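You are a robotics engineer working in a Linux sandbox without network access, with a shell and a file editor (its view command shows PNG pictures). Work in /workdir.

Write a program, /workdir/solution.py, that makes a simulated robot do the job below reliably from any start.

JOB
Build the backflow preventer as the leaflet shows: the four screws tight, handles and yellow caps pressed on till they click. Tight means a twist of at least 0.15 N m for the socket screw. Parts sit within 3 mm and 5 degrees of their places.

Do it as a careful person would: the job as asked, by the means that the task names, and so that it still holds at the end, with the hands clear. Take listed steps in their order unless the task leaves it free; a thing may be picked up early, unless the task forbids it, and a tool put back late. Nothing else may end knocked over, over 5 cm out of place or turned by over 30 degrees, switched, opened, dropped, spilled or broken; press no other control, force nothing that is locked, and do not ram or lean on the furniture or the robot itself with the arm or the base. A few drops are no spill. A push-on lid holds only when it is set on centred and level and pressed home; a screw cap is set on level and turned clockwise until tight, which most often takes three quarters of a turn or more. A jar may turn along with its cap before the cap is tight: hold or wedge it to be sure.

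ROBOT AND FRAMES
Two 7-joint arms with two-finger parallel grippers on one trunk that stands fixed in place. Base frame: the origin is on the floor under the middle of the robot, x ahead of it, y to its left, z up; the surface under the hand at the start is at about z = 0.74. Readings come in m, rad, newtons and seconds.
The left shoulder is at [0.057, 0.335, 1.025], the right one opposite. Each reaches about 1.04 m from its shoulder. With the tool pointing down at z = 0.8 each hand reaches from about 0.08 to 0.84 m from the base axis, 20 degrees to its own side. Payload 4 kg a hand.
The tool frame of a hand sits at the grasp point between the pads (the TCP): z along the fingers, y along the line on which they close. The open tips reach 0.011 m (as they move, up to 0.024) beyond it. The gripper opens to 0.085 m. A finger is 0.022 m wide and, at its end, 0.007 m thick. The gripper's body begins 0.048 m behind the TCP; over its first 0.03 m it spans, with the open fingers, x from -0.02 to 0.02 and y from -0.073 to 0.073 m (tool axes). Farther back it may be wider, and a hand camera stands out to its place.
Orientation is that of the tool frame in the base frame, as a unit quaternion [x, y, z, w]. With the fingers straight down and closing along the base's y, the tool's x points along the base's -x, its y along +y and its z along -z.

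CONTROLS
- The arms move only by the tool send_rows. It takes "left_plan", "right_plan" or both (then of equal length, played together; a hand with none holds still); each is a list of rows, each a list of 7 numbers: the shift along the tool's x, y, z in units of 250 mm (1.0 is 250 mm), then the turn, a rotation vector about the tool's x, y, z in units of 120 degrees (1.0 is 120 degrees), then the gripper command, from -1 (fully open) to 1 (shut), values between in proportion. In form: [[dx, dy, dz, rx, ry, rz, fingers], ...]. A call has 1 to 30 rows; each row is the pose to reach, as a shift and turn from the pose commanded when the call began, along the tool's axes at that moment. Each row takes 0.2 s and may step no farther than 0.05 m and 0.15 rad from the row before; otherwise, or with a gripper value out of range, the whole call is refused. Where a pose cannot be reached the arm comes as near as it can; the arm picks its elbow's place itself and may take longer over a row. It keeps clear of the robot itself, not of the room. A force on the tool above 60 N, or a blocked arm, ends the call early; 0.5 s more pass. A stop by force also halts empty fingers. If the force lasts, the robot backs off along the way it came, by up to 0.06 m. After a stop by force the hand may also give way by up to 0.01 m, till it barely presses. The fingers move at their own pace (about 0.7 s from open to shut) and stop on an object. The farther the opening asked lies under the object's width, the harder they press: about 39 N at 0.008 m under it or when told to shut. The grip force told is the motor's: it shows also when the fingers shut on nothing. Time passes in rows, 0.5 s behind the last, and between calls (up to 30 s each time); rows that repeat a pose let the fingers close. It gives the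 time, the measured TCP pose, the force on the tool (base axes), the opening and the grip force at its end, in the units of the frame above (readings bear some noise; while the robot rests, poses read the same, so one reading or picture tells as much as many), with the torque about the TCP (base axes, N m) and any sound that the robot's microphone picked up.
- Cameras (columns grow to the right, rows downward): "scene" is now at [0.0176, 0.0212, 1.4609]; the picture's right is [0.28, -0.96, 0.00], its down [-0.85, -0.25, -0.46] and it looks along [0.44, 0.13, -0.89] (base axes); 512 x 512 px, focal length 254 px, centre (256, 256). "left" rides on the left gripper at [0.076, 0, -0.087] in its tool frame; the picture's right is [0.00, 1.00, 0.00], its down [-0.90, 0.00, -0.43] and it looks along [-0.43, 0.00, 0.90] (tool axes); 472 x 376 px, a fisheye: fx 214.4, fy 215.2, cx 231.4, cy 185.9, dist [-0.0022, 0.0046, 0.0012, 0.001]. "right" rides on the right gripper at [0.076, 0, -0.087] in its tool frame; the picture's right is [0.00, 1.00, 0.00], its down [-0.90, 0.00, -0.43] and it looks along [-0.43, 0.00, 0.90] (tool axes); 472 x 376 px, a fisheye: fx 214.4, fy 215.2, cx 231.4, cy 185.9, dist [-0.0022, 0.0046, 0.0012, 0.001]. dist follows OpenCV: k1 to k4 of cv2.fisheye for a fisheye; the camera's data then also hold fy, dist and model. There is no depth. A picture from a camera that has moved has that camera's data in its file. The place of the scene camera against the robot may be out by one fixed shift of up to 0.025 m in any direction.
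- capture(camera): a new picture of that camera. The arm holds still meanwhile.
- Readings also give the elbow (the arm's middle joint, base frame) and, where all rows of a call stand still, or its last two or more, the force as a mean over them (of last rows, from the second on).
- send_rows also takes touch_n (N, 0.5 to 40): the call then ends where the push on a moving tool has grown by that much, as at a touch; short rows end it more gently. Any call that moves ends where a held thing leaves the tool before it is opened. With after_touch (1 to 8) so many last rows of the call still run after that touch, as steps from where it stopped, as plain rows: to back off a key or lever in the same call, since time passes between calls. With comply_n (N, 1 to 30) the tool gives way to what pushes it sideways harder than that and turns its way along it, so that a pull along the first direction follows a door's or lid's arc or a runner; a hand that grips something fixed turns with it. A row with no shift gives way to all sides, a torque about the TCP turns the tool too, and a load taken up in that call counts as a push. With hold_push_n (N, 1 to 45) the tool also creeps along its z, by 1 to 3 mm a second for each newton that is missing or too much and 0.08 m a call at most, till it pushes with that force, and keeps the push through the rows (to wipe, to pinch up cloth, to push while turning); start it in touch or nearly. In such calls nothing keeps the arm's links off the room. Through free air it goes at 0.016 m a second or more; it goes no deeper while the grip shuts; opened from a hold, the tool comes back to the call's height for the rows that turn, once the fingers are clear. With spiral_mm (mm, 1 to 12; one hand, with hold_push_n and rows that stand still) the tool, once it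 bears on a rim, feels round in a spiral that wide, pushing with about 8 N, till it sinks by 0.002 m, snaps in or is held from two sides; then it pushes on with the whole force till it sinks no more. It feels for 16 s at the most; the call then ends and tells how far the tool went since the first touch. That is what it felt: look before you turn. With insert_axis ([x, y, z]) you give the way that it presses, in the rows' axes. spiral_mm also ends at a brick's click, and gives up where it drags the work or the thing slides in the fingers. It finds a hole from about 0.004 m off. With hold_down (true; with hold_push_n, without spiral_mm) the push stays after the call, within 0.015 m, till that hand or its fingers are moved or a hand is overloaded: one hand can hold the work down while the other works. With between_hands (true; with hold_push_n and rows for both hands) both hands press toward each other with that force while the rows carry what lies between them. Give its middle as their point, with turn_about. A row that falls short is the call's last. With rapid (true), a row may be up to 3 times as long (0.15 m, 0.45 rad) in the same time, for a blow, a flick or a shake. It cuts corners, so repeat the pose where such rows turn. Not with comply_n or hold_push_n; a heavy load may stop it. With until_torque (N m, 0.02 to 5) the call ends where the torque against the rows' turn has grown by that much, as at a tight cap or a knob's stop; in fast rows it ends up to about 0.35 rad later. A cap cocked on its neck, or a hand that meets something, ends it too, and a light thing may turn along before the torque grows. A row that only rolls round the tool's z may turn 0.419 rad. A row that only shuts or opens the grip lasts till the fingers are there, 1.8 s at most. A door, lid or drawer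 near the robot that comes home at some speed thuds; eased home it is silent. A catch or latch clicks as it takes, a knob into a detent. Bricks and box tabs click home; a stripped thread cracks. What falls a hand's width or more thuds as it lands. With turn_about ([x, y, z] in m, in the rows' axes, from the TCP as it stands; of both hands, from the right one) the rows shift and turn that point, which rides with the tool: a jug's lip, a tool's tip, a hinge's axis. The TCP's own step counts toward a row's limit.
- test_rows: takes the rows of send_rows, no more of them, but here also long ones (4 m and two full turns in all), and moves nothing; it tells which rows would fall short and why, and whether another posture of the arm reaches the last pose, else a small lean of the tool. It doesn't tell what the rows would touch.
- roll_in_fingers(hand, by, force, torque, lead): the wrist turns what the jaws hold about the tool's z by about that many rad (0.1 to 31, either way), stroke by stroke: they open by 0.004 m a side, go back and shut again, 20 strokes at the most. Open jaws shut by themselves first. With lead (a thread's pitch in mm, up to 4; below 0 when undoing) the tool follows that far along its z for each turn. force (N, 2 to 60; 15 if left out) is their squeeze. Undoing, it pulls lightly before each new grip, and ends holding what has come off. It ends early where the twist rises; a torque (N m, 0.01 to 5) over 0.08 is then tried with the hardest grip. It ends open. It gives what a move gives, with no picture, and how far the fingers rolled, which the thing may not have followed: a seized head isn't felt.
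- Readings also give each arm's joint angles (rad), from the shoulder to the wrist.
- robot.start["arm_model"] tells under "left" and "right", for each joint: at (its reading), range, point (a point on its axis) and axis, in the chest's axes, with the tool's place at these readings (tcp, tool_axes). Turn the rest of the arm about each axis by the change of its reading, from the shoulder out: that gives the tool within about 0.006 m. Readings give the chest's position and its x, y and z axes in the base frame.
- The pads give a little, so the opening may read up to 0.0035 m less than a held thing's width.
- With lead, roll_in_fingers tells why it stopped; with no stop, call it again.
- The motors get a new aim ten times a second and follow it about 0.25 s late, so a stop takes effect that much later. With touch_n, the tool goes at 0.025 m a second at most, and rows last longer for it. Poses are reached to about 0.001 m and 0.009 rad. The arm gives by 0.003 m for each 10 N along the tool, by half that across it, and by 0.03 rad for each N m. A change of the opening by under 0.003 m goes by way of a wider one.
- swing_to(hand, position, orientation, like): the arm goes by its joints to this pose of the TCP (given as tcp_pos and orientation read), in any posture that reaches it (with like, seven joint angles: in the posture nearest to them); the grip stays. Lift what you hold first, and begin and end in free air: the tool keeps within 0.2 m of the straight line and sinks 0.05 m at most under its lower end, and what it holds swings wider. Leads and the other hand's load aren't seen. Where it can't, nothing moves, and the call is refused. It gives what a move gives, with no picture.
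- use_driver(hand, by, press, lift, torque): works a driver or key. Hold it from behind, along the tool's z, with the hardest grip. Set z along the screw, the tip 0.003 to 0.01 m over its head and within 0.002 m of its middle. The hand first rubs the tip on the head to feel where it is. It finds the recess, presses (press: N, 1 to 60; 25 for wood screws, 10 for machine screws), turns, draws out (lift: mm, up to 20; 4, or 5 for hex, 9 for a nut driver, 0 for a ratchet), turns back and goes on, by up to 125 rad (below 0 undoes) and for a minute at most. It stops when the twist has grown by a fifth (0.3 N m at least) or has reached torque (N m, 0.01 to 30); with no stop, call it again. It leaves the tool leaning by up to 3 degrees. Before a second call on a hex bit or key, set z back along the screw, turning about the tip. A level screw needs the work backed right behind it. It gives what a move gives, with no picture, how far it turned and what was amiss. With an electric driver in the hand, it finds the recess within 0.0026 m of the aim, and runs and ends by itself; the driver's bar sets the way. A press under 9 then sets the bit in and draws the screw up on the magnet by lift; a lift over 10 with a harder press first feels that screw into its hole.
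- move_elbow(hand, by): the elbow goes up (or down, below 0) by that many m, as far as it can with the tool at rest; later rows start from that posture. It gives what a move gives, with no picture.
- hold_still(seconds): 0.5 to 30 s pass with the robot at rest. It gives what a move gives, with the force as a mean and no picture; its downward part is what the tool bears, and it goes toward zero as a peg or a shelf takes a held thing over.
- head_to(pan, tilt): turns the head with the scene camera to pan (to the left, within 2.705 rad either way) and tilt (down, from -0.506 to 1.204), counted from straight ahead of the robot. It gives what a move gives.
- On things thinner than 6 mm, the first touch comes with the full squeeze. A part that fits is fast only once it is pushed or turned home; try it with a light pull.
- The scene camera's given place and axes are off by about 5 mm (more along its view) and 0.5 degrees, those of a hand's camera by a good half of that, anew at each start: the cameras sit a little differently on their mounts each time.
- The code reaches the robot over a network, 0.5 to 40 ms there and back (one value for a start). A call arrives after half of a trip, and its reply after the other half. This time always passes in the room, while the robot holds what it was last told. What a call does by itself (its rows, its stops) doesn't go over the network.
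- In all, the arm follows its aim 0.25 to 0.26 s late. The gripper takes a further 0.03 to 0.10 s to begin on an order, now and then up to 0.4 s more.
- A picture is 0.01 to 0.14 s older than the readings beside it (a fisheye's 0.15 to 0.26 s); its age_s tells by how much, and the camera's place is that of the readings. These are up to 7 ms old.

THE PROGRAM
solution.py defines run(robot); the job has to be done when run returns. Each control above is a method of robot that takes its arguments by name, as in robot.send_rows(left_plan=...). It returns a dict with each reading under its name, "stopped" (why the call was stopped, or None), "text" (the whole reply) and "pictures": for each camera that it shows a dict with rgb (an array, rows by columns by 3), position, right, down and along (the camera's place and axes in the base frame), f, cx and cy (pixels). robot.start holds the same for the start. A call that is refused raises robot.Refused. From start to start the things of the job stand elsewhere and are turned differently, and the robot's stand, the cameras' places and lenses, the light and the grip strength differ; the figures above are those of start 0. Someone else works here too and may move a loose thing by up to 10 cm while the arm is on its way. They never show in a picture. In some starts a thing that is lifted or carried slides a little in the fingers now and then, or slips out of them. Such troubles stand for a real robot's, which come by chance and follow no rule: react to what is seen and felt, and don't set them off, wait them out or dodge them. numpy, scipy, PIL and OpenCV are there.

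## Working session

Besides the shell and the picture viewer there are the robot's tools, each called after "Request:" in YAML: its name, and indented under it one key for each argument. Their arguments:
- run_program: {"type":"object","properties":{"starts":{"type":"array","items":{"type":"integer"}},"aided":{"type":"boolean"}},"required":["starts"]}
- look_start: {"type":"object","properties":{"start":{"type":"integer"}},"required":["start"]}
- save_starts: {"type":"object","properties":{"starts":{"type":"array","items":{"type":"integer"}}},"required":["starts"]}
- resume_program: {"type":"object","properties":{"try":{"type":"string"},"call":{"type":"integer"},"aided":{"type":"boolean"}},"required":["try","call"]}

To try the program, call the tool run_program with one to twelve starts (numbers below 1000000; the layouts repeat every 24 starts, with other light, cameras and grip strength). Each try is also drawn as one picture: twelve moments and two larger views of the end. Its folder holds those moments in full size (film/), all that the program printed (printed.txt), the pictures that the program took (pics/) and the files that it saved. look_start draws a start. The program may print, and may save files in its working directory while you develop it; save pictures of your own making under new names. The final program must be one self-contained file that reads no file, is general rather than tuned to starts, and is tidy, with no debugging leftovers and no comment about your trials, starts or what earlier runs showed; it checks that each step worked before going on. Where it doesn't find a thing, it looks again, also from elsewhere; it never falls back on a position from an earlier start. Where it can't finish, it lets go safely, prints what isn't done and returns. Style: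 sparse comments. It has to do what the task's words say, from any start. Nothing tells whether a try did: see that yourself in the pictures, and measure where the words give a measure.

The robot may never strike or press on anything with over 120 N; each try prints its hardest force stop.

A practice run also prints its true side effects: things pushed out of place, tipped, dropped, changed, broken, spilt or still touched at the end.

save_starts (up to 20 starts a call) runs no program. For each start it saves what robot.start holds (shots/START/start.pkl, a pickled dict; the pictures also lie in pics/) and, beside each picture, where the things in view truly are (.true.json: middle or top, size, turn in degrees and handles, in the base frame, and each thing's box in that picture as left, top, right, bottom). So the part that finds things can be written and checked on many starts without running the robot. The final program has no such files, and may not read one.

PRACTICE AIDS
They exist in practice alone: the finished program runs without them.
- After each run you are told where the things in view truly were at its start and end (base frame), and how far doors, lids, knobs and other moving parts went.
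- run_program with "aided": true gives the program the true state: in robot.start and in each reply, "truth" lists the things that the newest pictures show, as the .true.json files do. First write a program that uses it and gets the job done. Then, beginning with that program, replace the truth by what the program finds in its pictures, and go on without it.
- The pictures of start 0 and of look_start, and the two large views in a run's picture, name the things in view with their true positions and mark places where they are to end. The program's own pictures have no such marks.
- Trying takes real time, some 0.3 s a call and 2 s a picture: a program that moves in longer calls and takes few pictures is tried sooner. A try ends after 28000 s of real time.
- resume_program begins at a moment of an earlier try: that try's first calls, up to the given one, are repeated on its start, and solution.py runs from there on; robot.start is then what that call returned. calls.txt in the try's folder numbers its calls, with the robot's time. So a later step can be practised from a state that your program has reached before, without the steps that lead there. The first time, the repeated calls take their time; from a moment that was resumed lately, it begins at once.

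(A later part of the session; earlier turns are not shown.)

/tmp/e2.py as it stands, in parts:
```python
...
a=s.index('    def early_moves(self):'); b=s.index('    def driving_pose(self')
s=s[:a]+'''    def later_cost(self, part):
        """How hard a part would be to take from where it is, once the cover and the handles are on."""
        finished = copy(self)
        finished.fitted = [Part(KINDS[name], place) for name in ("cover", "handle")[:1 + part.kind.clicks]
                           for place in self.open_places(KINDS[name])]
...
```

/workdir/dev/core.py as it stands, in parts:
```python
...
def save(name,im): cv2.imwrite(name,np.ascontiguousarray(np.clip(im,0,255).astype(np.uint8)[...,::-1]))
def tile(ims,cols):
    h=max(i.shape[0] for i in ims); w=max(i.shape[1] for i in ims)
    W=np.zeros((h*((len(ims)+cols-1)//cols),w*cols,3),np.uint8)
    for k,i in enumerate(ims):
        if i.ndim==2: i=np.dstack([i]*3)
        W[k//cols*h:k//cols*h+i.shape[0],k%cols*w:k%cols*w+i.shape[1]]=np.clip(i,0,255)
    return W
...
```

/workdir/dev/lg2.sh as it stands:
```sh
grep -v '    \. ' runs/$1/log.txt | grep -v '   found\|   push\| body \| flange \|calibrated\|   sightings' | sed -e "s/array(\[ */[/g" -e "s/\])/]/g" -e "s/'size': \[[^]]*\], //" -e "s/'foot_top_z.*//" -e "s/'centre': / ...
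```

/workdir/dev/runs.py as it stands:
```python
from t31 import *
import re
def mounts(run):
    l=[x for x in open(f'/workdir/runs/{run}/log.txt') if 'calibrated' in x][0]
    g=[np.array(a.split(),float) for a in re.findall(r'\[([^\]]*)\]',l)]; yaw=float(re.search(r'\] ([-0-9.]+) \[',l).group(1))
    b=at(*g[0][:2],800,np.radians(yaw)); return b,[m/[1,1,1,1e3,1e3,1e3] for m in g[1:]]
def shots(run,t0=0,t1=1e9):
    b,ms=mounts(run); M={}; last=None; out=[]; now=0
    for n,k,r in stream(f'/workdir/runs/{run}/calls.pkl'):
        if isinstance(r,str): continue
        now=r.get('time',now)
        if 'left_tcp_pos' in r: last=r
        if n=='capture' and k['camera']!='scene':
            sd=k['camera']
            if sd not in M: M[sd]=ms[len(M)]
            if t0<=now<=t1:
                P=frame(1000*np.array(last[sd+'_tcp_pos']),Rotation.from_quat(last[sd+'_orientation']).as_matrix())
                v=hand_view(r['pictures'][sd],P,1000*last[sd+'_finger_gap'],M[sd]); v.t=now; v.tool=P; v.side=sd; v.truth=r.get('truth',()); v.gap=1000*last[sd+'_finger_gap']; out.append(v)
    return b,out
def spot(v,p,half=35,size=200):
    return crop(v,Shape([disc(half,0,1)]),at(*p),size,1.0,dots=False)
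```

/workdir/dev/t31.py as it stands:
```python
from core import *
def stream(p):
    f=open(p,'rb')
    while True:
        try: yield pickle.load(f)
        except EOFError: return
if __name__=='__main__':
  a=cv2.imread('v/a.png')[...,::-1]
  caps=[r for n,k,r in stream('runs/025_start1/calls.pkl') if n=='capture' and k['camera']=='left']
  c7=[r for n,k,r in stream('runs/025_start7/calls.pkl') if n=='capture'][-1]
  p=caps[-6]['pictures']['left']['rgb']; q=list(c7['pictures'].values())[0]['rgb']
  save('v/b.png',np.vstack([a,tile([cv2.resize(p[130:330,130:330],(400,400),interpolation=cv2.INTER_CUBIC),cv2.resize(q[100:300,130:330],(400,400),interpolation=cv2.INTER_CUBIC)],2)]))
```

```bash
cd /workdir && bash dev/lg2.sh 029_start3 200 | sed -n '/ITEM cap/,$p' | head -70; echo ======; bash dev/lg2.sh 029_start2 200 | sed -n '/ITEM poppet/,/GAVE UP/p' | head -40
```

```text
 780.6 ITEM cap* 12
 780.6 PLAN cap left cost 0.5 tilt 0.00 w 16+14 [-78.75 -18.49 -60. ] -> [-50. 0. -3.] tilt 0.00 @2433
 793.3 close look 0.48 [0.67 0.29] 0.0
 797.4 gap 0.1
 800.6 TROUBLE the fingers missed the cap @2446
 820.2 SIGHTING cap 0.84 [537.13 -4.23 747.8 ] [0. 0. 1.] @2568
 flat 0.85/310 [536.9 -4.4 747.8] 1.00 
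 prop 0.69/306 [536.9 -4.3 747.4] 1.00 
 prop 0.66/304 [536.9 -3.7 748.1] 0.99 
 prop 0.63/306 [537. -3.4 748.3] 0.98 
 prop 0.52/305 [536.9 -3. 748.1] 0.96
 891.5 EXAMINED cap 4 ([536.95, -4.36, 747.8 ], [0., 0., 1.]) TRUE {[0.537, -0.004, 0.748], 'yaw': -110.0, 'tilt': 0, 
 891.5 SIGHTING cap 0.20 [474.06 247.59 747.39] [ 0.22 -0.97 0. ] @2643
 891.5 SIGHTING cap 0.16 [464.71 263.75 747.8 ] [0. 0. 1.] @2643
 891.5 PLAN cap left cost 0.4 tilt 0.00 w 16+14 [-258.46 -76.59 -60. ] -> [-50. 0. -3.] tilt 0.00 @2646
 924.3 close look 0.75 [ 0.29 -0.78] 0.0
 933.5 DROPPED cap [476.23 64.46 846.8 ]
 934.2 TROUBLE dropped @2667
 954.5 SIGHTING cap 0.59 [318.62 82.45 747.8 ] [ 0. -0. -1.] @2746
 flat 0.76/319 [318.1 81.5 747.8] -1.00 
 prop 0.61/319 [318.1 81.4 747.8] -1.00 
 prop 0.53/315 [318.3 83.2 748. ] -0.99 
 prop 0.52/315 [318.3 83.3 748. ] -0.99 
 flat 0.49/325 [318.1 81.1 747.4] 0.00
1028.2 EXAMINED cap 4 ([318.12, 81.46, 747.8 ], [0., 0., -1.]) TRUE {[0.318, 0.082, 0.748], 'yaw': 111.0, 'tilt': 180, 
1028.2 SIGHTING cap 0.28 [477. 261.77 747.39] [ 0.07 -1. 0. ] @2821
1028.2 SIGHTING cap 0.20 [471.74 249.15 747.39] [ 0.03 -1. 0. ] @2821
1028.2 TROUBLE no hand can take a cap to its place @2834
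1063.5 GAVE UP cap* no hand can take a cap to its place
======
 414.4 ITEM poppet* 10
 414.4 PLAN poppet right cost 2.3 tilt 0.15 w 15+14 [-62.75 -48.4 -60. ] -> [ 0. -21. -2.] tilt 0.15 @1031
 425.9 close look 0.71 [-0.15 0. ] 0.0
 434.0 DROPPED poppet [674.01 -60.63 880.9 ]
 434.7 TROUBLE dropped @1050
 452.9 SIGHTING poppet 0.37 [700.69 -17.55 752.91] [-0.83 -0.39 0.4 ] @1390
 flat 0.52/255 [700.5 -18.2 752.9] 0.40 
 flat 0.52/255 [700.5 -18.2 752.9] 0.40 
 flat 0.52/255 [700.5 -18.2 752.9] 0.40 
 flat 0.52/255 [700.5 -18.2 752.9] 0.40 
 prop 0.42/251 [700.6 -18.4 752.8] 0.43
 518.2 EXAMINED poppet 4 ([700.47, -18.22, 752.91], [-0.83, -0.39, 0.4 ]) TRUE {[0.7, -0.018, 0.753], 'yaw': 177.0, 'tilt': 69, 
 518.2 TROUBLE no hand can take a poppet to its place @1622
 575.1 SIGHTING poppet 0.57 [701.05 -17.69 752.91] [-0.82 -0.42 0.4 ] @1949
 flat 0.49/259 [700.8 -18.5 752.9] 0.40 
 flat 0.49/259 [700.8 -18.5 752.9] 0.40 
 flat 0.49/259 [700.8 -18.5 752.9] 0.40 
 flat 0.49/259 [700.8 -18.5 752.9] 0.40 
 prop 0.42/252 [700.9 -18.5 752.5] 0.42
 640.3 EXAMINED poppet 4 ([700.82, -18.49, 752.91], [-0.85, -0.35, 0.4 ]) TRUE {[0.7, -0.018, 0.753], 'yaw': 177.0, 'tilt': 69, 
 640.3 TROUBLE no hand can take a poppet to its place @2136
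 677.7 GAVE UP poppet* no hand can take a poppet to its place
```

```bash
cd /workdir && cat dev/w2.py | head -50; echo ....; cat dev/w6.py; echo ....; sed -n 1,175p src/e_finding.py
```

```text
# cache the survey result of a run
from runs import *
from t23 import R
import os
def survey(run):
    f=f'/workdir/cache/{run}.pkl'; b,ms=mounts(run); st=next(stream(f'/workdir/runs/{run}/calls.pkl'))[2]
    t0=float([x for x in open(f'/workdir/runs/{run}/log.txt') if 'calibrated' in x][0].split()[0])
    if not os.path.exists(f):
        V=shots(run,0,t0+0.1)[1]; V=V[:15]+V[-1:]
        lf=find_leaflet(V[3:8],b); B=Bench(Job(R(st)).arms,b,lf)
        for l in open(f'/workdir/runs/{run}/log.txt'):
            m=re.search(r'found (.*) [-0-9.]+ \[(.*)\] (-?\d+)',l)
            if m and float(l.split()[0])<=t0+0.1: B.loose.append(Part(KINDS.get(m.group(1),BLOCK),at(*map(float,m.group(2).split()),np.radians(float(m.group(3))))))
        B.map_clutter(V); pickle.dump((lf,[(p.kind.name,p.pose) for p in B.loose],B.clutter,B.unseen),open(f,'wb'))
    lf,loose,cl,un=pickle.load(open(f,'rb')); B=Bench(Job(R(st)).arms,b,lf)
    B.loose=[Part(KINDS.get(n,BLOCK),p) for n,p in loose]; B.clutter,B.unseen=cl,un; B.t0=t0
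    return B
def state(run,t,before=False):
    B=survey(run); cur=None; b=B.body
    if before: B.before=[v.without([p.placed for p in B.loose]) for v in shots(run,0,B.t0)[1][:8]]
    for l in open(f'/workdir/runs/{run}/log.txt'):
        if not l.strip() or not re.match(r' *[0-9.]+ #',l) or float(l.split()[0])>=t-0.01: continue
        m=re.search(r'PLAN (\w+) .*\+\d+ \[(.*)\] -> (\[(.*)\]|None)',l)
        if m:
            src=b@at(*map(float,m.group(2).split())); B.loose=[p for p in B.loose if not(p.kind.name==m.group(1) and distance(p.pose,src)<8)]
            if m.group(4): cur=Part(KINDS[m.group(1)],b@at(*map(float,m.group(4).split())))
        if ' DONE' in l and cur: B.fitted.append(cur); cur=None
    return B
if __name__=='__main__':
    os.makedirs('/workdir/cache',exist_ok=True)
    for r in sys.argv[1:]: B=survey(r); print(r,len(B.loose),len(B.clutter),flush=True)
....
from w2 import *
def posed(K,m,ax,yaw=0):
    ax=np.array(ax,float); ax/=np.linalg.norm(ax)
    return Part(K,at(*m,math.atan2(ax[1],ax[0]) if abs(ax[2])<0.999 else yaw)@spin(y=math.acos(ax[2]))@frame(-K.middle),True)
CASES=[(1,447,'poppet',(375.1,92.1,751.7),(-0.79,-0.51,-0.32)),(0,518,'poppet',(233.5,-68.3,751.7),(-0.79,0.49,-0.32)),(2,561,'handle',(640,68.9,748.3),(-0.68,-0.73,0)),(4,441,'handle',(470.6,-10.9,748.3),(1,0.06,0)),
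 (5,404,'cap',(438.4,29,748),(0.33,-0.94,0)),(5,842,'cap',(576,74,748),(0.45,-0.89,0)),(1,229,'seat',(545,111,807),(0.1,-1,0.05)),(7,880,'screw',(515,151,745.6),(0.75,0.66,0.12)),
 (6,243,'gasket',(483.2,84.1,801.6),(0,0,1),np.radians(-11)),(8,241,'gasket',(370.9,230.8,757.7),(-0.08,0,1)),(3,254,'poppet',(381,172,755.9),(0,0,-1)),(2,183,'cap',(683,34,747.8),(0,0,-1)),
 (5,233,'handle',(420.8,-88.4,749.15),(0,0,-1)),(7,432,'screw',(525,183,756.5),(0,0,-1))]
def case(i):
    s,t,k,m,ax,*y=CASES[i]; B=state(f'027_start{s}',t); K=KINDS[k]; p=posed(K,m,ax,*y); B.loose=[q for q in B.loose if q.kind is not K or np.linalg.norm(q.middle-p.middle)>15]; B.add_found(p); return B,p
def chain(B,p,n=4):
    K=p.kind; out=[]; B.loose=[q for q in B.loose if q is p or q.kind is not K or not p.upright]
    for _ in range(n):
        t0=time.time()
        try: q,place,o=B.plan(K,None)
        except Failed as e: out.append('FAIL'); break
        B.loose.remove(q)
        sg=lambda P: np.degrees(lean(P))*-np.sign(P[2,0])
        out.append('%s %.0f %s w%.0f %.0f>%.0f (%.0fs)'%('drag' if place is None else 'fit' if place[2,3]>780 and place[2,2]>0.99 else 'stand' if place[2,2]>0.99 else 'lean' if K.leans and place[2,2]>0.4 else 'lay',o.cost,o.arm.side[0],o.width,sg(o.grasp),sg(o.release),time.time()-t0))
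        if place is None: p=Part(K,shifted(q.pose,(o.release-o.grasp)[:3,3]),True)
        elif out[-1][:3] in ('fit','lea') or place[2,2]>0.99 and K.patches: break
        else: p=Part(K,shifted(place,(740-K.shape.lowest(place))*UP),True)
        B.add_found(p)
    return ' | '.join(out)
if __name__=='__main__':
  for i in map(int,sys.argv[1:]):
    B,p=case(i); print(i,CASES[i][2],'%.2f'%p.pose[2,2],(inverse(B.body)@p.pose)[:3,3].round(),len(p.kind.side_grips),chain(B,p),flush=True)
....


# ---------------------------------------------------------------- finding the bench

AREA = 260, 420


def ramp(value, low, high):
    return np.clip((value - low) / (high - low), 0, 1)


def tints(image, white):
    """Log colour channels against the white of the picture."""
    logs = np.log(np.maximum(image, 0) + 12) - np.log(white + 12)
    return logs[..., 0], logs[..., 1], logs[..., 2]


def find_body(view):
    """The body's rough pose in a picture of the head camera, and how well the brass fits it."""
    grid = plane(at(600, 0, TABLE + 45), 600, 700, 4)
    image, seen = view.flatten(grid)
    red, green, blue = tints(image, view.white)
    brass = (ramp(red - blue, 0.3, 0.65) * ramp(green - blue, 0.1, 0.3) * ramp(red - green, 0, 0.1) * seen)
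    best = (-1, None)
    for yaw in np.radians(np.arange(-88, 89, 2)):
        x, y, _ = np.moveaxis(np.abs(plane(at(yaw=-yaw), 200, 200, 4)), -1, 0)
        body = ((x < 16) & (y < 170)) | ((x < 28) & (y < 69))
        beside = (x > 26) & (x < 55) & (y < 190) & ~body
        score = cv2.filter2D(brass, -1, body / body.sum() - 0.7 * beside / beside.sum(),
                             borderType=cv2.BORDER_CONSTANT)
        cell = np.unravel_index(score.argmax(), score.shape)
        if score[cell] > best[0]:
            best = score[cell], at(*grid[cell][:2], TABLE + FLANGE_HEIGHT, yaw) @ at(12, 0)
    return best


def find_flange(views, guess):
    grid = plane(guess, 110, 150, 1.5)
    fields = [(edge_field(image, 1.3) * seen, seen) for image, seen in (view.flatten(grid) for view in views)]
    field = sum(f for f, _ in fields) / np.maximum(sum(seen for _, seen in fields), 2)
    points, tangents = FLANGE.outline(1e4 * UP)
    best = (-1, None)
    for yaw in np.radians(np.arange(-10, 11, 2)):
        score = edge_match(field, apply(at(yaw=yaw), points), apply(at(yaw=yaw), tangents), 1.5)
        cell = np.unravel_index(score.argmax(), score.shape)
        if score[cell] > best[0]:
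            best = score[cell], at(*grid[cell], heading(guess) + yaw)
    return best


def calibrate(views, body, mount, spread):
    """Fits a camera's mount and the body's pose to the flange together."""
    numbers = fit(views, FLANGE, lambda n: body @ at(*n[:4]), [*spread, 3, 3, 3, 0.006, 0.006, 0.006],
                  (6, 4, 3, 2, 1.5, 1.5), mount=mount)
    return body @ at(*numbers[:4])


def find_leaflet(views, body):
    """The leaflet is the leaning plane behind the body on which the views' print coincides."""
    prints = []
    for view in views:
        grey = np.log(view.rgb.mean(2) + 12)
        detail = ndimage.gaussian_filter(grey, 2, (0, 1))
        prints.append(view.free * detail / np.sqrt(ndimage.gaussian_filter(detail ** 2, 6) + 0.0002))
    sheet = plane(spin(y=LEAFLET_LEAN - PI / 2) @ at(85, -20), 70, 190, 5)

    def foot(away, yaw):
        return body @ at(away, 0, -FLANGE_HEIGHT, yaw)

    def match(trial):
        samples = [view.sample(view.project(apply(foot(*trial), sheet)), p) for view, p in zip(views, prints)]
        return np.mean(sum(samples) ** 2 - sum(s ** 2 for s in samples))

    away, yaw = max(product(range(25, 220, 6), np.arange(-0.5, 0.51, 0.04)), key=match)
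    return foot(*max(product(away + np.arange(-4, 5, 2), yaw + np.arange(-0.03, 0.031, 0.015)), key=match))


def find_clutter(views, area):
    """Points above the grey table that look coloured from all sides: blocks, tubes and tools."""
    coloured = [(np.ptp(tints(view.rgb, view.white), axis=0) > 0.38).astype(np.float32) for view in views]
    cloud = []
    for height in range(4, 140, 10):
        grid = plane(area @ at(z=height), *AREA, 4)
        votes = seen_by = 0
        for view, mask in zip(views, coloured):
            pixels = view.project(grid)
            seen = view.sample(pixels, view.free) > 0.9
            votes, seen_by = votes + seen * (view.sample(pixels, mask) > 0.5), seen_by + seen
        cloud.append(grid[(seen_by >= 3) & (votes >= 0.8 * seen_by)])
    return np.vstack(cloud)


# ---------------------------------------------------------------- finding the parts

def redness(red, green, blue):
    return ramp(red - green, 0.1, 0.4) * ramp(blue - green, -0.45, -0.25)


def yellowness(red, green, blue):
    return ramp(np.minimum(red, green) - blue, 0.15, 0.5) * ramp(green - red, -0.4, -0.25)


def orangeness(red, green, blue):
    return ramp(red - green, 0.05, 0.25) * ramp(green - blue, 0.15, 0.35)


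def blueness(red, green, blue):
    return ramp(blue - red, 0.25, 0.55)


def greenness(red, green, blue):
    return ramp(green - np.maximum(red, blue), 0.04, 0.15)


def greyness(red, green, blue):
    return ramp(np.maximum(np.abs(red - blue), np.abs(red - green)), 0.5, 0.3)


def paleness(red, green, blue):
    return greyness(red, green, blue) * ramp(green, -1.2, -0.7)


def darkness(red, green, blue):
    return greyness(red, green, blue) * ramp(green, -0.2, -0.6)


def around(radius, z):
    return [(radius * math.cos(a), radius * math.sin(a), z) for a in np.arange(8) * PI / 4]


def plate_spots(z):
    return [(x, y, z) for x in (-22, 22) for y in (-42, 0, 42)] + [(0, y, z) for y in (-62, -48, 48, 62)]


@dataclass(eq=False)
class Grip:
    width: float
    pose: np.ndarray    # of the tool, on the upright part
    cost: float
    plain: bool


def grips(width, tip, low, high, twists=(0,), cost=0, aside=(0,)):
    """Grips with the fingertips at height tip and the pads between low and high: tilted, shifted and twisted."""
    pad = [(x, 0, -z) for x in np.arange(-10.75, 11, 0.5) for z in np.arange(0.25, 30, 0.5)]
    found = []
    for tilt in (0, -0.15, 0.15, -0.25, -0.3, 0.3, -0.45, 0.45, -0.6, 0.6, -0.75, -0.95, -1.15):
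        tips = tool((0, 0, max(tip, low + 11 * abs(math.sin(tilt)))), 0, tilt)
        x, _, z = apply(tips, pad).T
        covered = x[z < high]
        for shift, twist, far in product((0, -5, 5, -9, 9), twists, aside):
            offset = shift - covered.mean()
            if np.sum(np.abs(covered + offset) < 1) >= min(24, 5 * (high - low)):
                pose = at(yaw=twist) @ shifted(tips, (offset + far, 0, 0)) @ at(z=-fingertip(width))
                found.append(Grip(width, pose, cost + 7 * abs(tilt) + (shift / 4) ** 2 + 3 * abs(twist) + abs(far) / 4,
                                  not (shift or twist or far or tilt == -0.25 or tilt < -0.7)))
    return found


def side_grips(kind, width, patch, half_x, half_z):
    """Grips from all round on two opposite patches of a toppled part. The y of their frame runs between them."""
    spots = list(product(np.linspace(-half_x, half_x, 5), [0], np.linspace(-half_z, half_z, 15)))
    tilts = [PI / 2] if kind.round and abs(patch[2, 1]) > 0.5 else np.arange(-15, 17) * PI / 16
    found = []
    for tilt, across, deep in product(tilts, (0, -3, 3, -6, 6, -8.5, 8.5), (-0.5, 1.5, 3, 5)):
        tips = tool((0, 0, 0), 0, tilt) @ at(across, 0, deep)
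        x, _, z = apply(inverse(tips), spots).T
        inset = np.minimum(11 - np.abs(x), -z)
        share, pose = np.mean(inset > 1), patch @ tips @ at(z=-fingertip(width))
        if share > 0.25 and inset.max() > 2.8 \
                and hand_shape(width + 2).signed_distance(apply(inverse(kind.turns[0] @ pose), kind.points)).min() > 0:
            found.append(Grip(width, pose, 9 - 3 * share + 1.5 * max(5 - inset.max(), 0), False))
    return found
```

```bash
cd /workdir && sed -n 175,345p src/e_finding.py
```

```text
def sides(width, z, half_height, half_width=0, yaw=0, aside=0):
    return width, at(aside, 0, z, yaw), half_width, half_height


def ends(length, half_width):
    return length, at(z=length / 2) @ spin(x=PI / 2), half_width, half_width


@dataclass(eq=False)
class Kind:
    name: str
    shape: Shape
    colour: object
    spots: list         # where its colour shows
    level: float        # height of its clearest rim
    grips: list = ()
    places: list = ()   # on the body
    home: float = 0.0   # height of its foot there
    entry: float = 0.0  # lift at which it meets its counterpart
    hover: float = 0.0  # lift at which it is clear of the body
    rest: float = 0.0   # height of its foot on the bench
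    falls: list = ()    # other ways to rest: tilt, and height of the clearest edges
    patches: list = ()  # where it can be gripped then
    leans: list = ()    # poses on an edge from which it settles upright
    round: bool = True
    clicks: bool = False

    def __post_init__(self):
        self.spots, self.points = np.array(self.spots, float), self.shape.surface()
        self.plain_grips = [grip for grip in self.grips if grip.plain]
        self.middle = self.points[:, 2].max() / 2 * UP
        self.stances = [(at(z=self.rest), self.rest + self.level)]
        for tilt, level in self.falls:
            pose = spin(y=tilt) @ frame(-self.middle)
            self.stances.append((shifted(pose, -self.shape.lowest(pose) * UP), level))
        self.landings = [np.eye(4), *self.leans]

    @cached_property
    def side_grips(self):
        return [grip for patch in self.patches for grip in side_grips(self, *patch)]

    @cached_property
    def turns(self):
        """The turns about its axis under which a grip stays the same."""
        return [at(yaw=yaw) for yaw in (np.arange(24) * PI / 12 if self.round else (PI / 2, -PI / 2))]

    def tinted(self, image, white):
        """How much each pixel has this colour. Glare pales it, and a burnt-out pixel may be yellow."""
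        channels = np.array(tints(image, white))
        boosted = channels + 2.5 * ramp(image.max(-1), 190, 235) * (channels - channels.mean(0))
        burnt = (self.colour is yellowness) * 0.6 * ramp(np.minimum(image[..., 0], image[..., 1]), 240, 252)
        return np.max([self.colour(*channels), self.colour(*boosted), burnt], 0)


KINDS = {kind.name: kind for kind in (
    Kind("seat", SEAT, paleness, around(12, 19.5), 19.5, grips(31, 11.5, 11, 19.5), BORES, -10, 10, 22,
         falls=[(PI / 2, 17)], patches=[sides(31, 9.7, 9.7), ends(19.5, 11)]),
    Kind("poppet", POPPET, redness, around(10.5, 15.2) + around(3, 31.8), 15.2, grips(14.8, 19, 17, 31.8),
         BORES, -2, 11.5, 15, falls=[(1.16, 14), (1.9, 11), (PI, 19)],
         patches=[sides(26, 13.8, 1.4), ends(31.8, 5)]),
    Kind("gasket", GASKET, greenness, plate_spots(3.2), 3.2,
         grips(55.8, -1.5, -6, 3.2) + grips(55.8, 0.9, 0.9, 3.2, cost=5, aside=(0, -20, 20))
         + grips(18.8, 0.9, 0.9, 3.2, (PI / 2,))[:1], [(0, 0)], 0, 9.5, 34, rest=18, falls=[(0, 3.2)], round=False),
    Kind("cover", COVER, darkness, plate_spots(7), 7, grips(56, 2, 1.3, 7, aside=(0, -16, 16)),
         [(0, 0)], 3, 6.5, 31, falls=[(1.97, 46), (PI, 31)],
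         patches=[sides(56, 3.5, 3.5, 8, aside=30), sides(80.4, 22, 7, yaw=PI / 2)], round=False,
         leans=[turned(np.eye(4), side * np.array(edge), side * np.array(turn)) for side in (-1, 1)
                for edge, turn in (((0, 69, 0), (-1, 0, 0)), ((28, 0, 0), (0, 0.7, 0)))]),
    Kind("screw", SCREW, paleness, around(5, 33), 33, grips(13, 24.5, 21, 33), SCREW_HOLES, -1, 17.3, 21,
         falls=[(1.45, 6), (PI, 7.7)], patches=[sides(13, 29.1, 3.8), sides(8, 11, 10), ends(33, 2.8)]),
    Kind("handle", HANDLE, blueness, around(5, 18) + [(0, y, 16.5) for y in (-22, -15, 15, 22)], 16.5,
         grips(18, 5, 2, 18, (0, -0.3, 0.3)) + grips(52.8, 11.5, 9, 16.5, (PI / 2,)), STEMS, -3, 10, 14,
         falls=[(PI / 2, 11), (PI, 16)], patches=[sides(52.8, 9.4, 7, 2.5, PI / 2), ends(18.3, 6)],
         round=False, clicks=True),
    Kind("cap", CAP, yellowness, around(5, 15.6) + around(4, 4)[::2], 15.6, grips(16, 5, 2, 15.6), COCKS, -3, 10, 14,
         falls=[(PI / 2, 9), (PI, 15.6)], patches=[sides(16, 7.8, 7.8), ends(15.6, 5)], clicks=True))}
BLOCK = Kind("key in its block", KEY_IN_BLOCK, orangeness, [(x, y, 121.5) for x in (-36, -12, 12, 36) for y in (-4, 4)],
             121.5, round=False)
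KEY = Kind("key", Shape([disc(3.3, 0, 84), disc(7, 84, 100), slab(48, 8, 100, 116)]), None, [], 116,
           entry=32, hover=40, round=False)


@dataclass(eq=False)
class Part:
    kind: Kind
    pose: np.ndarray
    examined: bool = False

    @property
    def middle(self):
        return apply(self.pose, self.kind.middle)

    @property
    def top(self):
        points = self.points
        highest = points[points[:, 2] > points[:, 2].max() - 0.5]
        return np.array([*(highest.min(0) + highest.max(0))[:2] / 2, points[:, 2].max()])

    @property
    def upright(self):
        return self.pose[2, 2] > 0.97 or not self.kind.patches

    @property
    def points(self):
        return apply(self.pose, self.kind.points)

    @property
    def spots(self):
        return apply(self.pose, self.kind.spots)

    @property
    def placed(self):
        return self.kind.shape, self.pose

    def overlaps(self, other):
        """Whether the middle of one lies over or under the other."""
        return any(a.kind.shape.signed_distance(apply(inverse(a.pose), b.middle + np.arange(-40, 41)[:, None] * UP)).min()
                   < 3 for a, b in ((self, other), (other, self)))

    def sits_at(self, place, slack=1.0):
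        error = inverse(place) @ self.pose
        off = apply(error, self.kind.middle) - self.kind.middle
        skew = 0 if self.kind.round else abs(wrapped(2 * heading(error))) / 2
        return (math.hypot(*off[:2]) + 50 * skew < slack * (1.5 if self.kind.round else 0.9)
                and abs(off[2]) < 2 * slack and error[2, 2] > math.cos(0.07 * slack))


def sharpness(view, point):
    """How much a view counts for a thing at this point: near and steep views count most."""
    way = view.eye - point
    span = np.linalg.norm(way, axis=-1)
    return (200 / np.maximum(span, 170)) ** 2 * (way[..., 2] / span) ** 2


def likeness(views, kind, pose, others=()):
    """From 0 to 1: how well the views show this part at this pose; and how much they could tell."""
    edges = colour = weights = 0
    for view in views:
        points, tangents = view.outline(kind.shape, pose, others)
        spots = view.project(apply(pose, kind.spots))
        if len(points) < 12:
            continue
        shown = view.inside(spots)
        weight = sharpness(view, pose[:3, 3]) * shown.mean() * len(points)
        edges += weight * view.agreement(*view.trace(pose, points, tangents)).mean()
        colour += weight * (kind.tinted(view.sample(spots), view.white) * shown).sum() / max(shown.sum(), 1)
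        weights += weight
    return (max(edges, 0) / weights * ramp(colour / weights, 0.15, 0.7) if weights else 0), weights


@dataclass(eq=False)
class Sighting(Part):
    score: float = 0.0
    weight: float = 0.0     # how many edges it explains, and how sharply


def clearest(views, kind, pose):
    middle, top = apply(pose, [kind.middle, kind.level * UP])
    return sorted(views, key=lambda view: -sharpness(view, middle) * view.shows(top))[:5]


def snapped(views, kind, pose, others):
    """Of the poses near this one on its level, the one whose edges agree best with the views."""
    middle, steps, merit = apply(pose, kind.middle), np.linspace(-4.5, 4.5, 7), 0
    trials = np.array([at(*middle + (x, y, 0), yaw) @ frame(-middle) @ pose
                       for x, y, yaw in product(steps, steps, (0, -0.2, 0.2, -0.4, 0.4))])
    axes = trials[:, :3, :3].transpose(0, 2, 1)
    for view in clearest(views, kind, pose):
        points, tangents = (values[::2] for values in view.outline(kind.shape, pose, others))
        if len(points):
```

```bash
cd /workdir && bash dev/lg2.sh 029_start3 200 | sed -n '/ITEM screw\*/,$p' | head -40; echo ======; bash dev/lg2.sh 029_start4 200 | sed -n '/ITEM handle/,$p' | grep -v "^ flat\|^ prop" | head -50; echo =====;  bash dev/lg2.sh 029_start6 200 | sed -n '/ITEM gasket/,/GAVE UP/p' | head -40
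```

```text
======
 343.1 ITEM handle* 18
 343.1 PLAN handle right cost 0.8 tilt 0.00 w 18+14 [-262.77 -56.93 -60. ] -> [ 0. -130. -3.] tilt 0.00 @968
 354.3 close look 0.58 [ 0.02 -0.42] -0.6
 365.1 DROPPED handle [547.11 -41.33 819.7 ]
 365.9 TROUBLE dropped @986
 390.6 SIGHTING handle 0.55 [496.17 -49.92 749.15] [ 0. 0. -1.] @1308
 462.5 EXAMINED handle 4 ([496.53, -50.38, 749.15], [0., -0., -1.]) TRUE {[0.496, -0.05, 0.751], 'yaw': 138.0, 'tilt': 176, 
 462.5 PLAN handle left cost 41.9 tilt 0.50 w 0+0 [ -48.27 -140.29 -41.7 ] -> None tilt 0.50 @1617
 570.0 EXAMINED handle 4 ([480.42, -35.15, 749.15], [0., 0., -1.]) TRUE {[0.48, -0.035, 0.749], 'yaw': 137.0, 'tilt': 180, 
 570.0 PLAN handle left cost 39.2 tilt 0.98 w 53+14 [ -64.39 -125.09 -41.7 ] -> [-255.42 -97.92 -51.69] tilt 0.59 @1893
 621.8 TROUBLE something is in the hand's way @1907
 645.3 SIGHTING handle 0.58 [480.44 -34.87 749.15] [ 0. 0. -1.] @2137
 717.1 EXAMINED handle 4 ([480.39, -35.16, 749.15], [0., 0., -1.]) TRUE {[0.48, -0.035, 0.749], 'yaw': 137.0, 'tilt': 180, 
 717.1 PLAN handle left cost 45.2 tilt 0.98 w 53+14 [ -64.43 -125.1 -41.7 ] -> [-255.42 -97.92 -51.69] tilt 0.59 @2258
 766.1 TROUBLE something is in the hand's way @2274
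 772.1 GAVE UP handle* something is in the hand's way
 772.1 ITEM screw* 9
 772.1 PLAN screw left cost 0.0 tilt 0.00 w 13+14 [-255.13 -210.13 -60. ] -> [ 18. -58. -1.] tilt 0.00 @2285
 783.7 close look 0.68 [ 0.11 -0.51] 0.0
 792.4 DROPPED screw [352.96 -85.18 839.9 ]
 793.1 TROUBLE dropped @2302
 813.2 SIGHTING screw 0.60 [ 290.82 -121.73 756.5 ] [0. 0. 1.] @2441
 885.6 EXAMINED screw 4 ([290.78, -122.08, 756.5 ], [0., 0., 1.]) TRUE {[0.291, -0.122, 0.756], 'yaw': -13.0, 'tilt': 0, 
 885.6 SIGHTING screw 0.23 [543.44 73.04 805.25] [ 0.04 -0.63 0.77] @2529
 885.6 SIGHTING screw 0.22 [480.33 353.86 744.9 ] [ 0.8 -0.59 0.12] @2529
 885.6 PLAN screw left cost 0.0 tilt 0.00 w 13+14 [-253.92 -212.27 -60. ] -> [18. 58. -1.] tilt 0.00 @2537
 926.9 TROUBLE the screw slipped out of the fingers @2553
 947.2 SIGHTING screw 0.43 [378.3 -36.85 744.9 ] [0.77 0.62 0.12] @2638
1016.7 EXAMINED screw 4 ([378.27, -36.67, 744.9 ], [0.77, 0.63, 0.12]) TRUE {[0.378, -0.036, 0.745], 'yaw': -24.0, 'tilt': 82, 
1016.7 SIGHTING screw 0.22 [479.74 353.49 744.9 ] [ 0.84 -0.53 0.12] @2711
1016.7 SIGHTING screw 0.20 [533.65 89.99 803.92] [-1. -0. 0.01] @2711
1016.7 PLAN screw left cost 21.2 tilt 0.08 w 8+14 [-179.2 -137.15 -57.09] -> [-206.81 -105.81 -57.09] tilt 0.08 @2717
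1110.0 EXAMINED screw 4 ([331.64, -30.23, 744.9 ], [-0.47, -0.88, 0.12]) TRUE {[0.332, -0.031, 0.745], 'yaw': 159.0, 'tilt': 83, 
1110.0 PLAN screw left cost 10.8 tilt 0.86 w 13+14 [-205.47 -105.92 -57.09] -> [-125. -60. -60.] tilt 0.59 @2812
1152.2 TROUBLE the screw slipped out of the fingers @2830
1154.2 GAVE UP screw* the screw slipped out of the fingers
=====
 93.2 ITEM gasket* 12
 93.2 PLAN gasket right cost 6.6 tilt 0.00 w 56+14 [-134.08 205.1 -42. ] -> [0. 0. 0.] tilt 0.00 @360
 130.4 close look 0.81 [-0.27 -0.34] -0.1
 140.7 DROPPED gasket [440.6 173.4 851.4]
 141.4 TROUBLE dropped @385
 168.4 SIGHTING gasket 0.49 [490.24 237.26 741.6 ] [0. 0. 1.] @686
 239.6 EXAMINED gasket 4 None TRUE {[0.473, 0.232, 0.77], 'yaw': -98.0, 'tilt': 111, 
 278.0 SIGHTING gasket 0.50 [489.93 234.74 741.6 ] [0. 0. 1.] @1036
 prop 0.10/545 [481.5 229.3 786.2] 0.89
 350.9 EXAMINED gasket 4 None TRUE {[0.473, 0.232, 0.77], 'yaw': -98.0, 'tilt': 111, 
 387.8 SIGHTING gasket 0.55 [489.59 233.15 741.6 ] [0. 0. 1.] @1456
 460.1 EXAMINED gasket 4 None TRUE {[0.473, 0.232, 0.77], 'yaw': -98.0, 'tilt': 111, 
 460.1 TROUBLE a gasket was not found @1588
 478.8 GAVE UP gasket* a gasket was not found
```

```bash
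cd /workdir && grep -n "hand's way\|contact" runs/029_start*/log.txt | cut -c1-200; echo; grep -n "" runs/029_start4/log.txt | sed -n '/ 11[34][0-9]\.[0-9] #\| 115[0-9]\.[0-9] #\| 90[0-9]\.[0-9] #\| 9[12][0-9]\.[0-9] #/p' | sed -e 's/ q \[[^]]*\]//' | cut -c1-260
```

```text
runs/029_start3/log.txt:234: 399.6 #166 TROUBLE something is in the hand's way @1351
runs/029_start3/log.txt:303: 555.2 #211 TROUBLE something is in the hand's way @2148
runs/029_start3/log.txt:307: 559.2 #214 GAVE UP screw something is in the hand's way
runs/029_start4/log.txt:339: 621.8 #239 TROUBLE something is in the hand's way @1907
runs/029_start4/log.txt:409: 766.1 #286 TROUBLE something is in the hand's way @2274
runs/029_start4/log.txt:415: 772.1 #291 GAVE UP handle* something is in the hand's way

494: 909.4 #341     . send_rows l 6  [ 298.8 -109.1  915.6] gap 27.4 grip 0.0 F [-0.5, -0.5, 0.0] T [-0.01, 0.01, 0.01] 
495: 913.1 #342     . send_rows l 16  [ 291.4 -121.7  915.2] gap 27.4 grip 0.1 F [-0.4, 0.3, 0.4] T [0.02, 0.01, 0.0] 
496: 917.2 #343     . send_rows l 9 {'touch_n': 7} [ 291.2 -121.4  837.6] gap 27.4 grip 0.1 F [-0.7, 0.3, -0.3] T [0.0, -0.04, 0.0] 
497: 919.7 #344     . send_rows l 10 {'touch_n': 5} [ 291.3 -122.7  788.4] gap 27.4 grip 0.1 F [-0.5, -1.1, 0.1] T [0.02, -0.01, 0.02] 
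498: 920.9 #345     . send_rows l 1  [ 291.3 -122.7  788.4] gap 12.7 grip 29.6 F [-0.3, -0.4, -0.7] T [0.01, -0.04, -0.01] 
499: 922.8 #346     . send_rows l 7  [ 290.6 -122.5  840.1] gap 12.7 grip 29.4 F [0.8, 0.4, -0.3] T [0.01, 0.02, 0.04] 
500: 923.5 #347     . send_rows l 1  [ 290.2 -122.4  856.6] gap 12.7 grip 30.4 F [0.1, 0.0, 0.4] T [0.04, -0.02, 0.01] 
501: 926.0 #348     . send_rows l 16  [424.2  13.4 885.3] gap 0.1 grip 23.7 F [2.2, 1.5, -1.1] T [-0.15, 0.12, -0.01] stopped in row 10 (left hand): the held thing left the tool; the commanded pose is now the measured one
502: 926.9 #349     . send_rows l 1  [422.8  11.1 885.6] gap 19.9 grip 0.1 F [0.0, -0.2, -0.5] T [0.01, -0.03, 0.0] 
503: 926.9 #349 TROUBLE the screw slipped out of the fingers @2553
504: 927.9 #350     . hold_still r 0 {'seconds': 0.5} [ 399.7 -581.1 1000.9] gap 26.2 grip 0.0 F [-0.1, 0.6, -0.4] T [0.02, 0.0, 0.0] 
505: 929.0 #351     . hold_still r 0 {'seconds': 0.5} [ 399.7 -581.1 1000.9] gap 26.2 grip 0.0 F [0.2, 0.1, 0.6] T [-0.06, 0.03, 0.02] 
506: 929.9 #352     . send_rows l 2  [421.7  11.6 915.5] gap 19.9 grip 0.1 F [0.6, -1.3, -0.6] T [0.0, -0.03, -0.01] 
```

```bash
cd /workdir && f(){ sed -n "$2p" runs/$1/log.txt | sed -e 's/ q \[[^]]*\]//' -e 's/the force on the tool changed by as much as was asked; the commanded pose is now the measured one/TOUCH/' | cut -c1-230; echo; }; f 029_start3 '214,234'; f 029_start3 '290,303'; f 029_start4 '328,339'; f 029_start4 '399,409';  tail -16 runs/029_start4/log.txt | sed -e 's/ q \[[^]]*\]//' | cut -c1-230
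```

```text
 335.7 #157     . send_rows l 11  [488.5  13.1 914.5] gap 85.2 grip 0.1 F [0.3, 0.3, 0.1] T [0.04, -0.01, 0.02] 
 340.0 #158     . send_rows l 10 {'touch_n': 7} [487.7  11.8 828.9] gap 84.9 grip 0.1 F [0.4, -0.8, 0.0] T [0.0, -0.02, 0.05] 
 340.0 #159     . capture left
 340.0 #159    sightings 
      flat 0.39/246 [496.8 -12.7 744.9] 0.12 
      flat 0.39/246 [496.8 -12.7 744.9] 0.12 
      flat 0.39/246 [496.8 -12.7 744.9] 0.12 
      flat 0.23/209 [494.7 -26.8 744.9] 0.12 
      flat 0.15/229 [501.5 -11.9 744.9] 0.12
 340.0 #160     . capture left
 340.0 #160 EXAMINED screw 4 (array([496.8 , -12.67, 744.9 ]), array([-0.97, -0.19,  0.12])) TRUE {'centre': [0.497, -0.013, 0.745], 'size': [0.013, 0.013, 0.033], 'yaw': 103.0, 'tilt': 83, 'foot_top_z': [0.735, 0.755]} @998
 340.0 #160 SIGHTING screw 0.18 [604.38  17.85 850.98] [ 0.15  0.43 -0.89] @998
 340.0 #160 SIGHTING screw 0.16 [480.16 279.71 744.9 ] [-0.02  0.99  0.12] @998
 340.0 #160 PLAN screw left cost 35.8 tilt 0.08 w 8+14 [-82.1  -99.52 -57.09] -> [-191.81  -30.81  -57.09] tilt 0.08 @1320
 387.9 #161     . send_rows l 5  [488.6  11.5 914.3] gap 22.7 grip 0.1 F [-1.3, -0.2, -0.8] T [0.01, 0.02, -0.01] 
 390.4 #162     . send_rows l 10  [502.6 -11.3 914.3] gap 22.7 grip 0.0 F [0.8, 0.3, 0.0] T [-0.02, 0.05, 0.0] 
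 395.3 #163     . send_rows l 11 {'touch_n': 7} [502.4 -12.1 815.7] gap 22.7 grip 0.1 F [-0.1, 0.6, -0.5] T [-0.04, 0.01, -0.01] 
 397.4 #164     . send_rows l 11 {'touch_n': 5} [505.5 -11.1 790.7] gap 22.7 grip 0.0 F [-0.9, 0.7, -0.2] T [0.02, 0.02, -0.04] stopped in row 8 (left hand): the force on the tool changed by as much as was asked; the commanded pos
 398.5 #165     . send_rows l 6 {'touch_n': 5} [503.9 -11.9 790.6] gap 22.7 grip 0.2 F [0.7, 0.2, 0.9] T [0.01, -0.03, -0.02] stopped in row 3 (left hand): the force on the tool changed by as much as was asked; the commanded pose 
 399.6 #166     . send_rows l 6 {'touch_n': 5} [504.6 -11.5 790.5] gap 22.7 grip 0.2 F [-0.9, 0.0, 1.1] T [0.0, 0.0, -0.02] stopped in row 3 (left hand): the force on the tool changed by as much as was asked; the commanded pose no
 399.6 #166 TROUBLE something is in the hand's way @1351

 485.7 #203     . capture left
 485.7 #203 EXAMINED screw 4 (array([496.85, -12.91, 744.9 ]), array([-0.98, -0.17,  0.12])) TRUE {'centre': [0.497, -0.013, 0.745], 'size': [0.013, 0.013, 0.033], 'yaw': 103.0, 'tilt': 83, 'foot_top_z': [0.735, 0.755]} @1858
 485.7 #203 SIGHTING screw 0.19 [573.58 148.09 801.93] [0.12 0.01 0.99] @1858
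 485.7 #203 SIGHTING screw 0.15 [477.73 294.59 744.9 ] [0.99 0.04 0.12] @1858
 485.7 #203 PLAN screw left cost 36.9 tilt 0.08 w 8+14 [ -81.99 -100.09  -57.09] -> [-236.81 -120.81  -57.09] tilt 0.08 @2114
 536.6 #204     . send_rows l 7  [485.8   0.9 914.5] gap 22.7 grip 0.1 F [0.2, 0.6, -0.3] T [-0.02, -0.04, 0.04] 
 541.1 #205     . send_rows l 20  [496.6  -7.2 915.3] gap 22.7 grip 0.1 F [0.7, 0.6, -0.6] T [0.0, -0.01, 0.0] 
 544.5 #206     . send_rows l 14  [502.8 -11.3 915. ] gap 22.7 grip 0.0 F [-0.5, 0.5, 0.1] T [-0.02, -0.03, 0.01] 
 546.0 #207     . move_elbow l 0 {'by': 0.023395974584662325} [502.4 -11.5 915.4] gap 22.7 grip 0.1 F [0.6, 0.5, -0.5] T [0.0, -0.02, 0.01] 
 550.9 #208     . send_rows l 11 {'touch_n': 7} [503.4 -11.6 815.7] gap 22.7 grip 0.0 F [-0.8, 0.2, -0.4] T [-0.03, 0.01, -0.01] 
 553.0 #209     . send_rows l 11 {'touch_n': 5} [504.9 -11.4 790.6] gap 22.7 grip 0.0 F [-0.4, -0.1, 1.7] T [0.0, 0.04, 0.0] stopped in row 8 (left hand): the force on the tool changed by as much as was asked; the commanded pose n
 554.1 #210     . send_rows l 6 {'touch_n': 5} [505.2 -11.7 790.6] gap 22.7 grip 0.0 F [0.0, 0.4, 0.8] T [0.0, 0.0, 0.0] stopped in row 3 (left hand): the force on the tool changed by as much as was asked; the commanded pose now l
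 555.2 #211     . send_rows l 6 {'touch_n': 5} [505.  -11.7 790.8] gap 22.7 grip 0.1 F [-1.0, -0.6, 0.9] T [-0.02, 0.02, 0.03] stopped in row 3 (left hand): the force on the tool changed by as much as was asked; the commanded pose
 555.2 #211 TROUBLE something is in the hand's way @2148

      prop 0.23/444 [479.6 -36.5 750. ] -0.94
 570.0 #232     . capture left
 570.0 #232 EXAMINED handle 4 (array([480.42, -35.15, 749.15]), array([ 0.,  0., -1.])) TRUE {'centre': [0.48, -0.035, 0.749], 'size': [0.054, 0.018, 0.019], 'yaw': 137.0, 'tilt': 180, 'foot_top_z': [0.74, 0.759]} @1868
 570.0 #232 PLAN handle left cost 39.2 tilt 0.98 w 53+14 [ -64.39 -125.09  -41.7 ] -> [-255.42  -97.92  -51.69] tilt 0.59 @1893
 607.0 #233     . send_rows l 5  [485.3  -7.  917.3] gap 67.2 grip 0.1 F [0.7, -0.6, -0.5] T [0.03, -0.04, 0.01] 
 609.9 #234     . send_rows l 12  [441.  -76.6 914.2] gap 67.2 grip 0.1 F [0.4, 0.4, -0.3] T [0.0, 0.03, -0.02] 
 611.6 #235     . move_elbow l 0 {'by': 0.034192004854327704} [441.1 -76.4 914.4] gap 67.2 grip 0.2 F [1.1, -0.5, -0.8] T [-0.01, 0.01, 0.01] 
 617.4 #236     . send_rows l 13 {'touch_n': 7} [441.  -76.4 790.1] gap 67.2 grip 0.1 F [1.0, 0.2, -0.2] T [-0.03, 0.03, 0.01] 
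 619.1 #237     . send_rows l 10 {'touch_n': 5} [451.  -66.8 781.9] gap 67.2 grip 0.4 F [0.5, 0.7, 0.0] T [0.02, -0.03, 0.0] stopped in row 6 (left hand): the force on the tool changed by as much as was asked; the commanded pose n
 620.4 #238     . send_rows l 8 {'touch_n': 5} [451.3 -66.8 781.6] gap 67.2 grip 0.4 F [0.5, -0.1, 2.1] T [0.07, 0.04, -0.02] stopped in row 4 (left hand): the force on the tool changed by as much as was asked; the commanded pose 
 621.8 #239     . send_rows l 8 {'touch_n': 5} [451.2 -66.5 781.2] gap 67.6 grip 0.0 F [0.3, 0.4, 2.7] T [0.09, 0.04, -0.03] stopped in row 4 (left hand): the force on the tool changed by as much as was asked; the commanded pose n
 621.8 #239 TROUBLE something is in the hand's way @1907

 717.1 #279     . capture left
 717.1 #279 EXAMINED handle 4 (array([480.39, -35.16, 749.15]), array([ 0.,  0., -1.])) TRUE {'centre': [0.48, -0.035, 0.749], 'size': [0.054, 0.018, 0.019], 'yaw': 137.0, 'tilt': 180, 'foot_top_z': [0.74, 0.759]} @2244
 717.1 #279 PLAN handle left cost 45.2 tilt 0.98 w 53+14 [ -64.43 -125.1   -41.7 ] -> [-255.42  -97.92  -51.69] tilt 0.59 @2258
 751.8 #280     . send_rows l 5  [485.3  -8.4 915.4] gap 67.3 grip 0.0 F [0.5, 0.2, -0.7] T [-0.03, 0.0, 0.01] 
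 754.7 #281     . send_rows l 12  [442.6 -76.1 916.2] gap 67.3 grip 0.1 F [0.6, 0.0, 1.2] T [-0.05, 0.05, -0.01] 
 756.2 #282     . move_elbow l 0 {'by': 0.02841654749997383} [442.1 -76.5 915.2] gap 67.3 grip 0.1 F [0.4, -1.1, 0.0] T [0.0, 0.0, -0.03] 
 762.1 #283     . send_rows l 13 {'touch_n': 7} [441.5 -77.  790. ] gap 67.3 grip 0.0 F [-0.4, 0.0, 0.1] T [0.0, -0.01, 0.0] 
 763.9 #284     . send_rows l 10 {'touch_n': 5} [452.4 -65.7 781.4] gap 67.3 grip 0.1 F [1.0, 0.5, 2.0] T [0.1, 0.04, -0.07] stopped in row 6 (left hand): the force on the tool changed by as much as was asked; the commanded pose n
 765.0 #285     . send_rows l 7 {'touch_n': 5} [451.9 -66.  781.4] gap 67.3 grip 0.1 F [0.3, 0.7, 0.8] T [0.02, 0.02, -0.01] stopped in row 3 (left hand): the force on the tool changed by as much as was asked; the commanded pose n
 766.1 #286     . send_rows l 7 {'touch_n': 5} [452.6 -65.4 781. ] gap 67.3 grip 0.3 F [0.5, -0.9, 1.1] T [0.07, 0.01, -0.02] stopped in row 3 (left hand): the force on the tool changed by as much as was asked; the commanded pose 
 766.1 #286 TROUBLE something is in the hand's way @2274

1110.0 #421 PLAN screw left cost 10.8 tilt 0.86 w 13+14 [-205.47 -105.92  -57.09] -> [-125.  -60.  -60.] tilt 0.59 @2812
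1131.6 #422     . send_rows l 7  [329.8 -29.  915.4] gap 27.1 grip 0.1 F [-0.5, 0.0, 0.0] T [0.02, 0.01, -0.01] 
1136.2 #423     . send_rows l 20  [309.  -74.  913.7] gap 27.1 grip 0.2 F [-0.4, 0.5, 0.3] T [0.0, 0.02, -0.01] 
1137.7 #424     . send_rows l 5  [300.4 -85.2 915.5] gap 27.1 grip 0.1 F [0.1, -0.1, -0.8] T [-0.02, 0.03, -0.02] 
1143.4 #425     . send_rows l 12 {'touch_n': 7} [303.1 -84.7 797.5] gap 27.1 grip 0.1 F [0.6, 0.0, -0.1] T [0.0, -0.02, 0.0] 
1145.9 #426     . send_rows l 10 {'touch_n': 5} [319.9 -52.1 764.8] gap 27.1 grip 0.1 F [-1.2, -0.5, 0.0] T [-0.05, 0.04, 0.04] 
1146.9 #427     . send_rows l 1  [319.4 -52.5 764.8] gap 12.6 grip 30.0 F [-0.4, -0.2, 0.5] T [0.05, 0.01, 0.0] 
1148.8 #428     . send_rows l 7  [302.4 -85.  795.8] gap 12.6 grip 29.6 F [-0.3, 0.5, -0.2] T [-0.02, 0.01, 0.02] 
1151.2 #429     . send_rows l 7  [302.4 -85.1 917.8] gap 0.0 grip 22.4 F [-0.8, -0.3, 0.3] T [-0.04, -0.01, 0.02] heard: thud | stopped in row 7 (left hand): the held thing left the tool; the commanded pose is now the measured one
1152.2 #430     . send_rows l 1  [302.4 -85.1 917.8] gap 20.1 grip 0.0 F [0.0, -0.4, -0.4] T [-0.03, -0.05, -0.02] 
1152.2 #430 TROUBLE the screw slipped out of the fingers @2830
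1153.2 #431     . hold_still r 0 {'seconds': 0.5} [ 399.8 -581.1 1000.9] gap 26.2 grip 0.0 F [-0.3, -0.8, 0.2] T [-0.03, -0.02, 0.02] 
1154.2 #432     . hold_still r 0 {'seconds': 0.5} [ 399.7 -581.1 1000.9] gap 26.2 grip 0.1 F [-0.1, -0.4, 0.3] T [0.02, -0.02, 0.03] 
1154.2 #432 GAVE UP screw* the screw slipped out of the fingers
1158.8 #433     . send_rows l 20  [389.4 518.7 991.4] gap 20.1 grip 0.1 F [0.5, 0.7, -1.2] T [-0.06, 0.02, 0.04] 
1160.1 #434     . send_rows l 4  [ 403.1  579.4 1000.2] gap 20.1 grip 0.0 F [-0.2, 0.1, 0.3] T [-0.01, -0.02, 0.03] 
```

```bash
cd /workdir && cat > dev/c4.py <<'E'
from runs import *
ims=[]
for run,t0,t1,p in (('029_start3',290,341,(500,-12,750)),('029_start4',500,571,(470,-45,750)),('029_start6',170,240,(473,232,760))):
    b,V=shots(run,t0,t1)
    for v in V[:4]: ims.append(spot(v,p,75,300))
    print(len(V))
save('v/a.png',tile(ims,4))
E
export OMP_NUM_THREADS=1 OPENBLAS_NUM_THREADS=1; timeout 550 python3 dev/c4.py
```

```text
5
5
5
```

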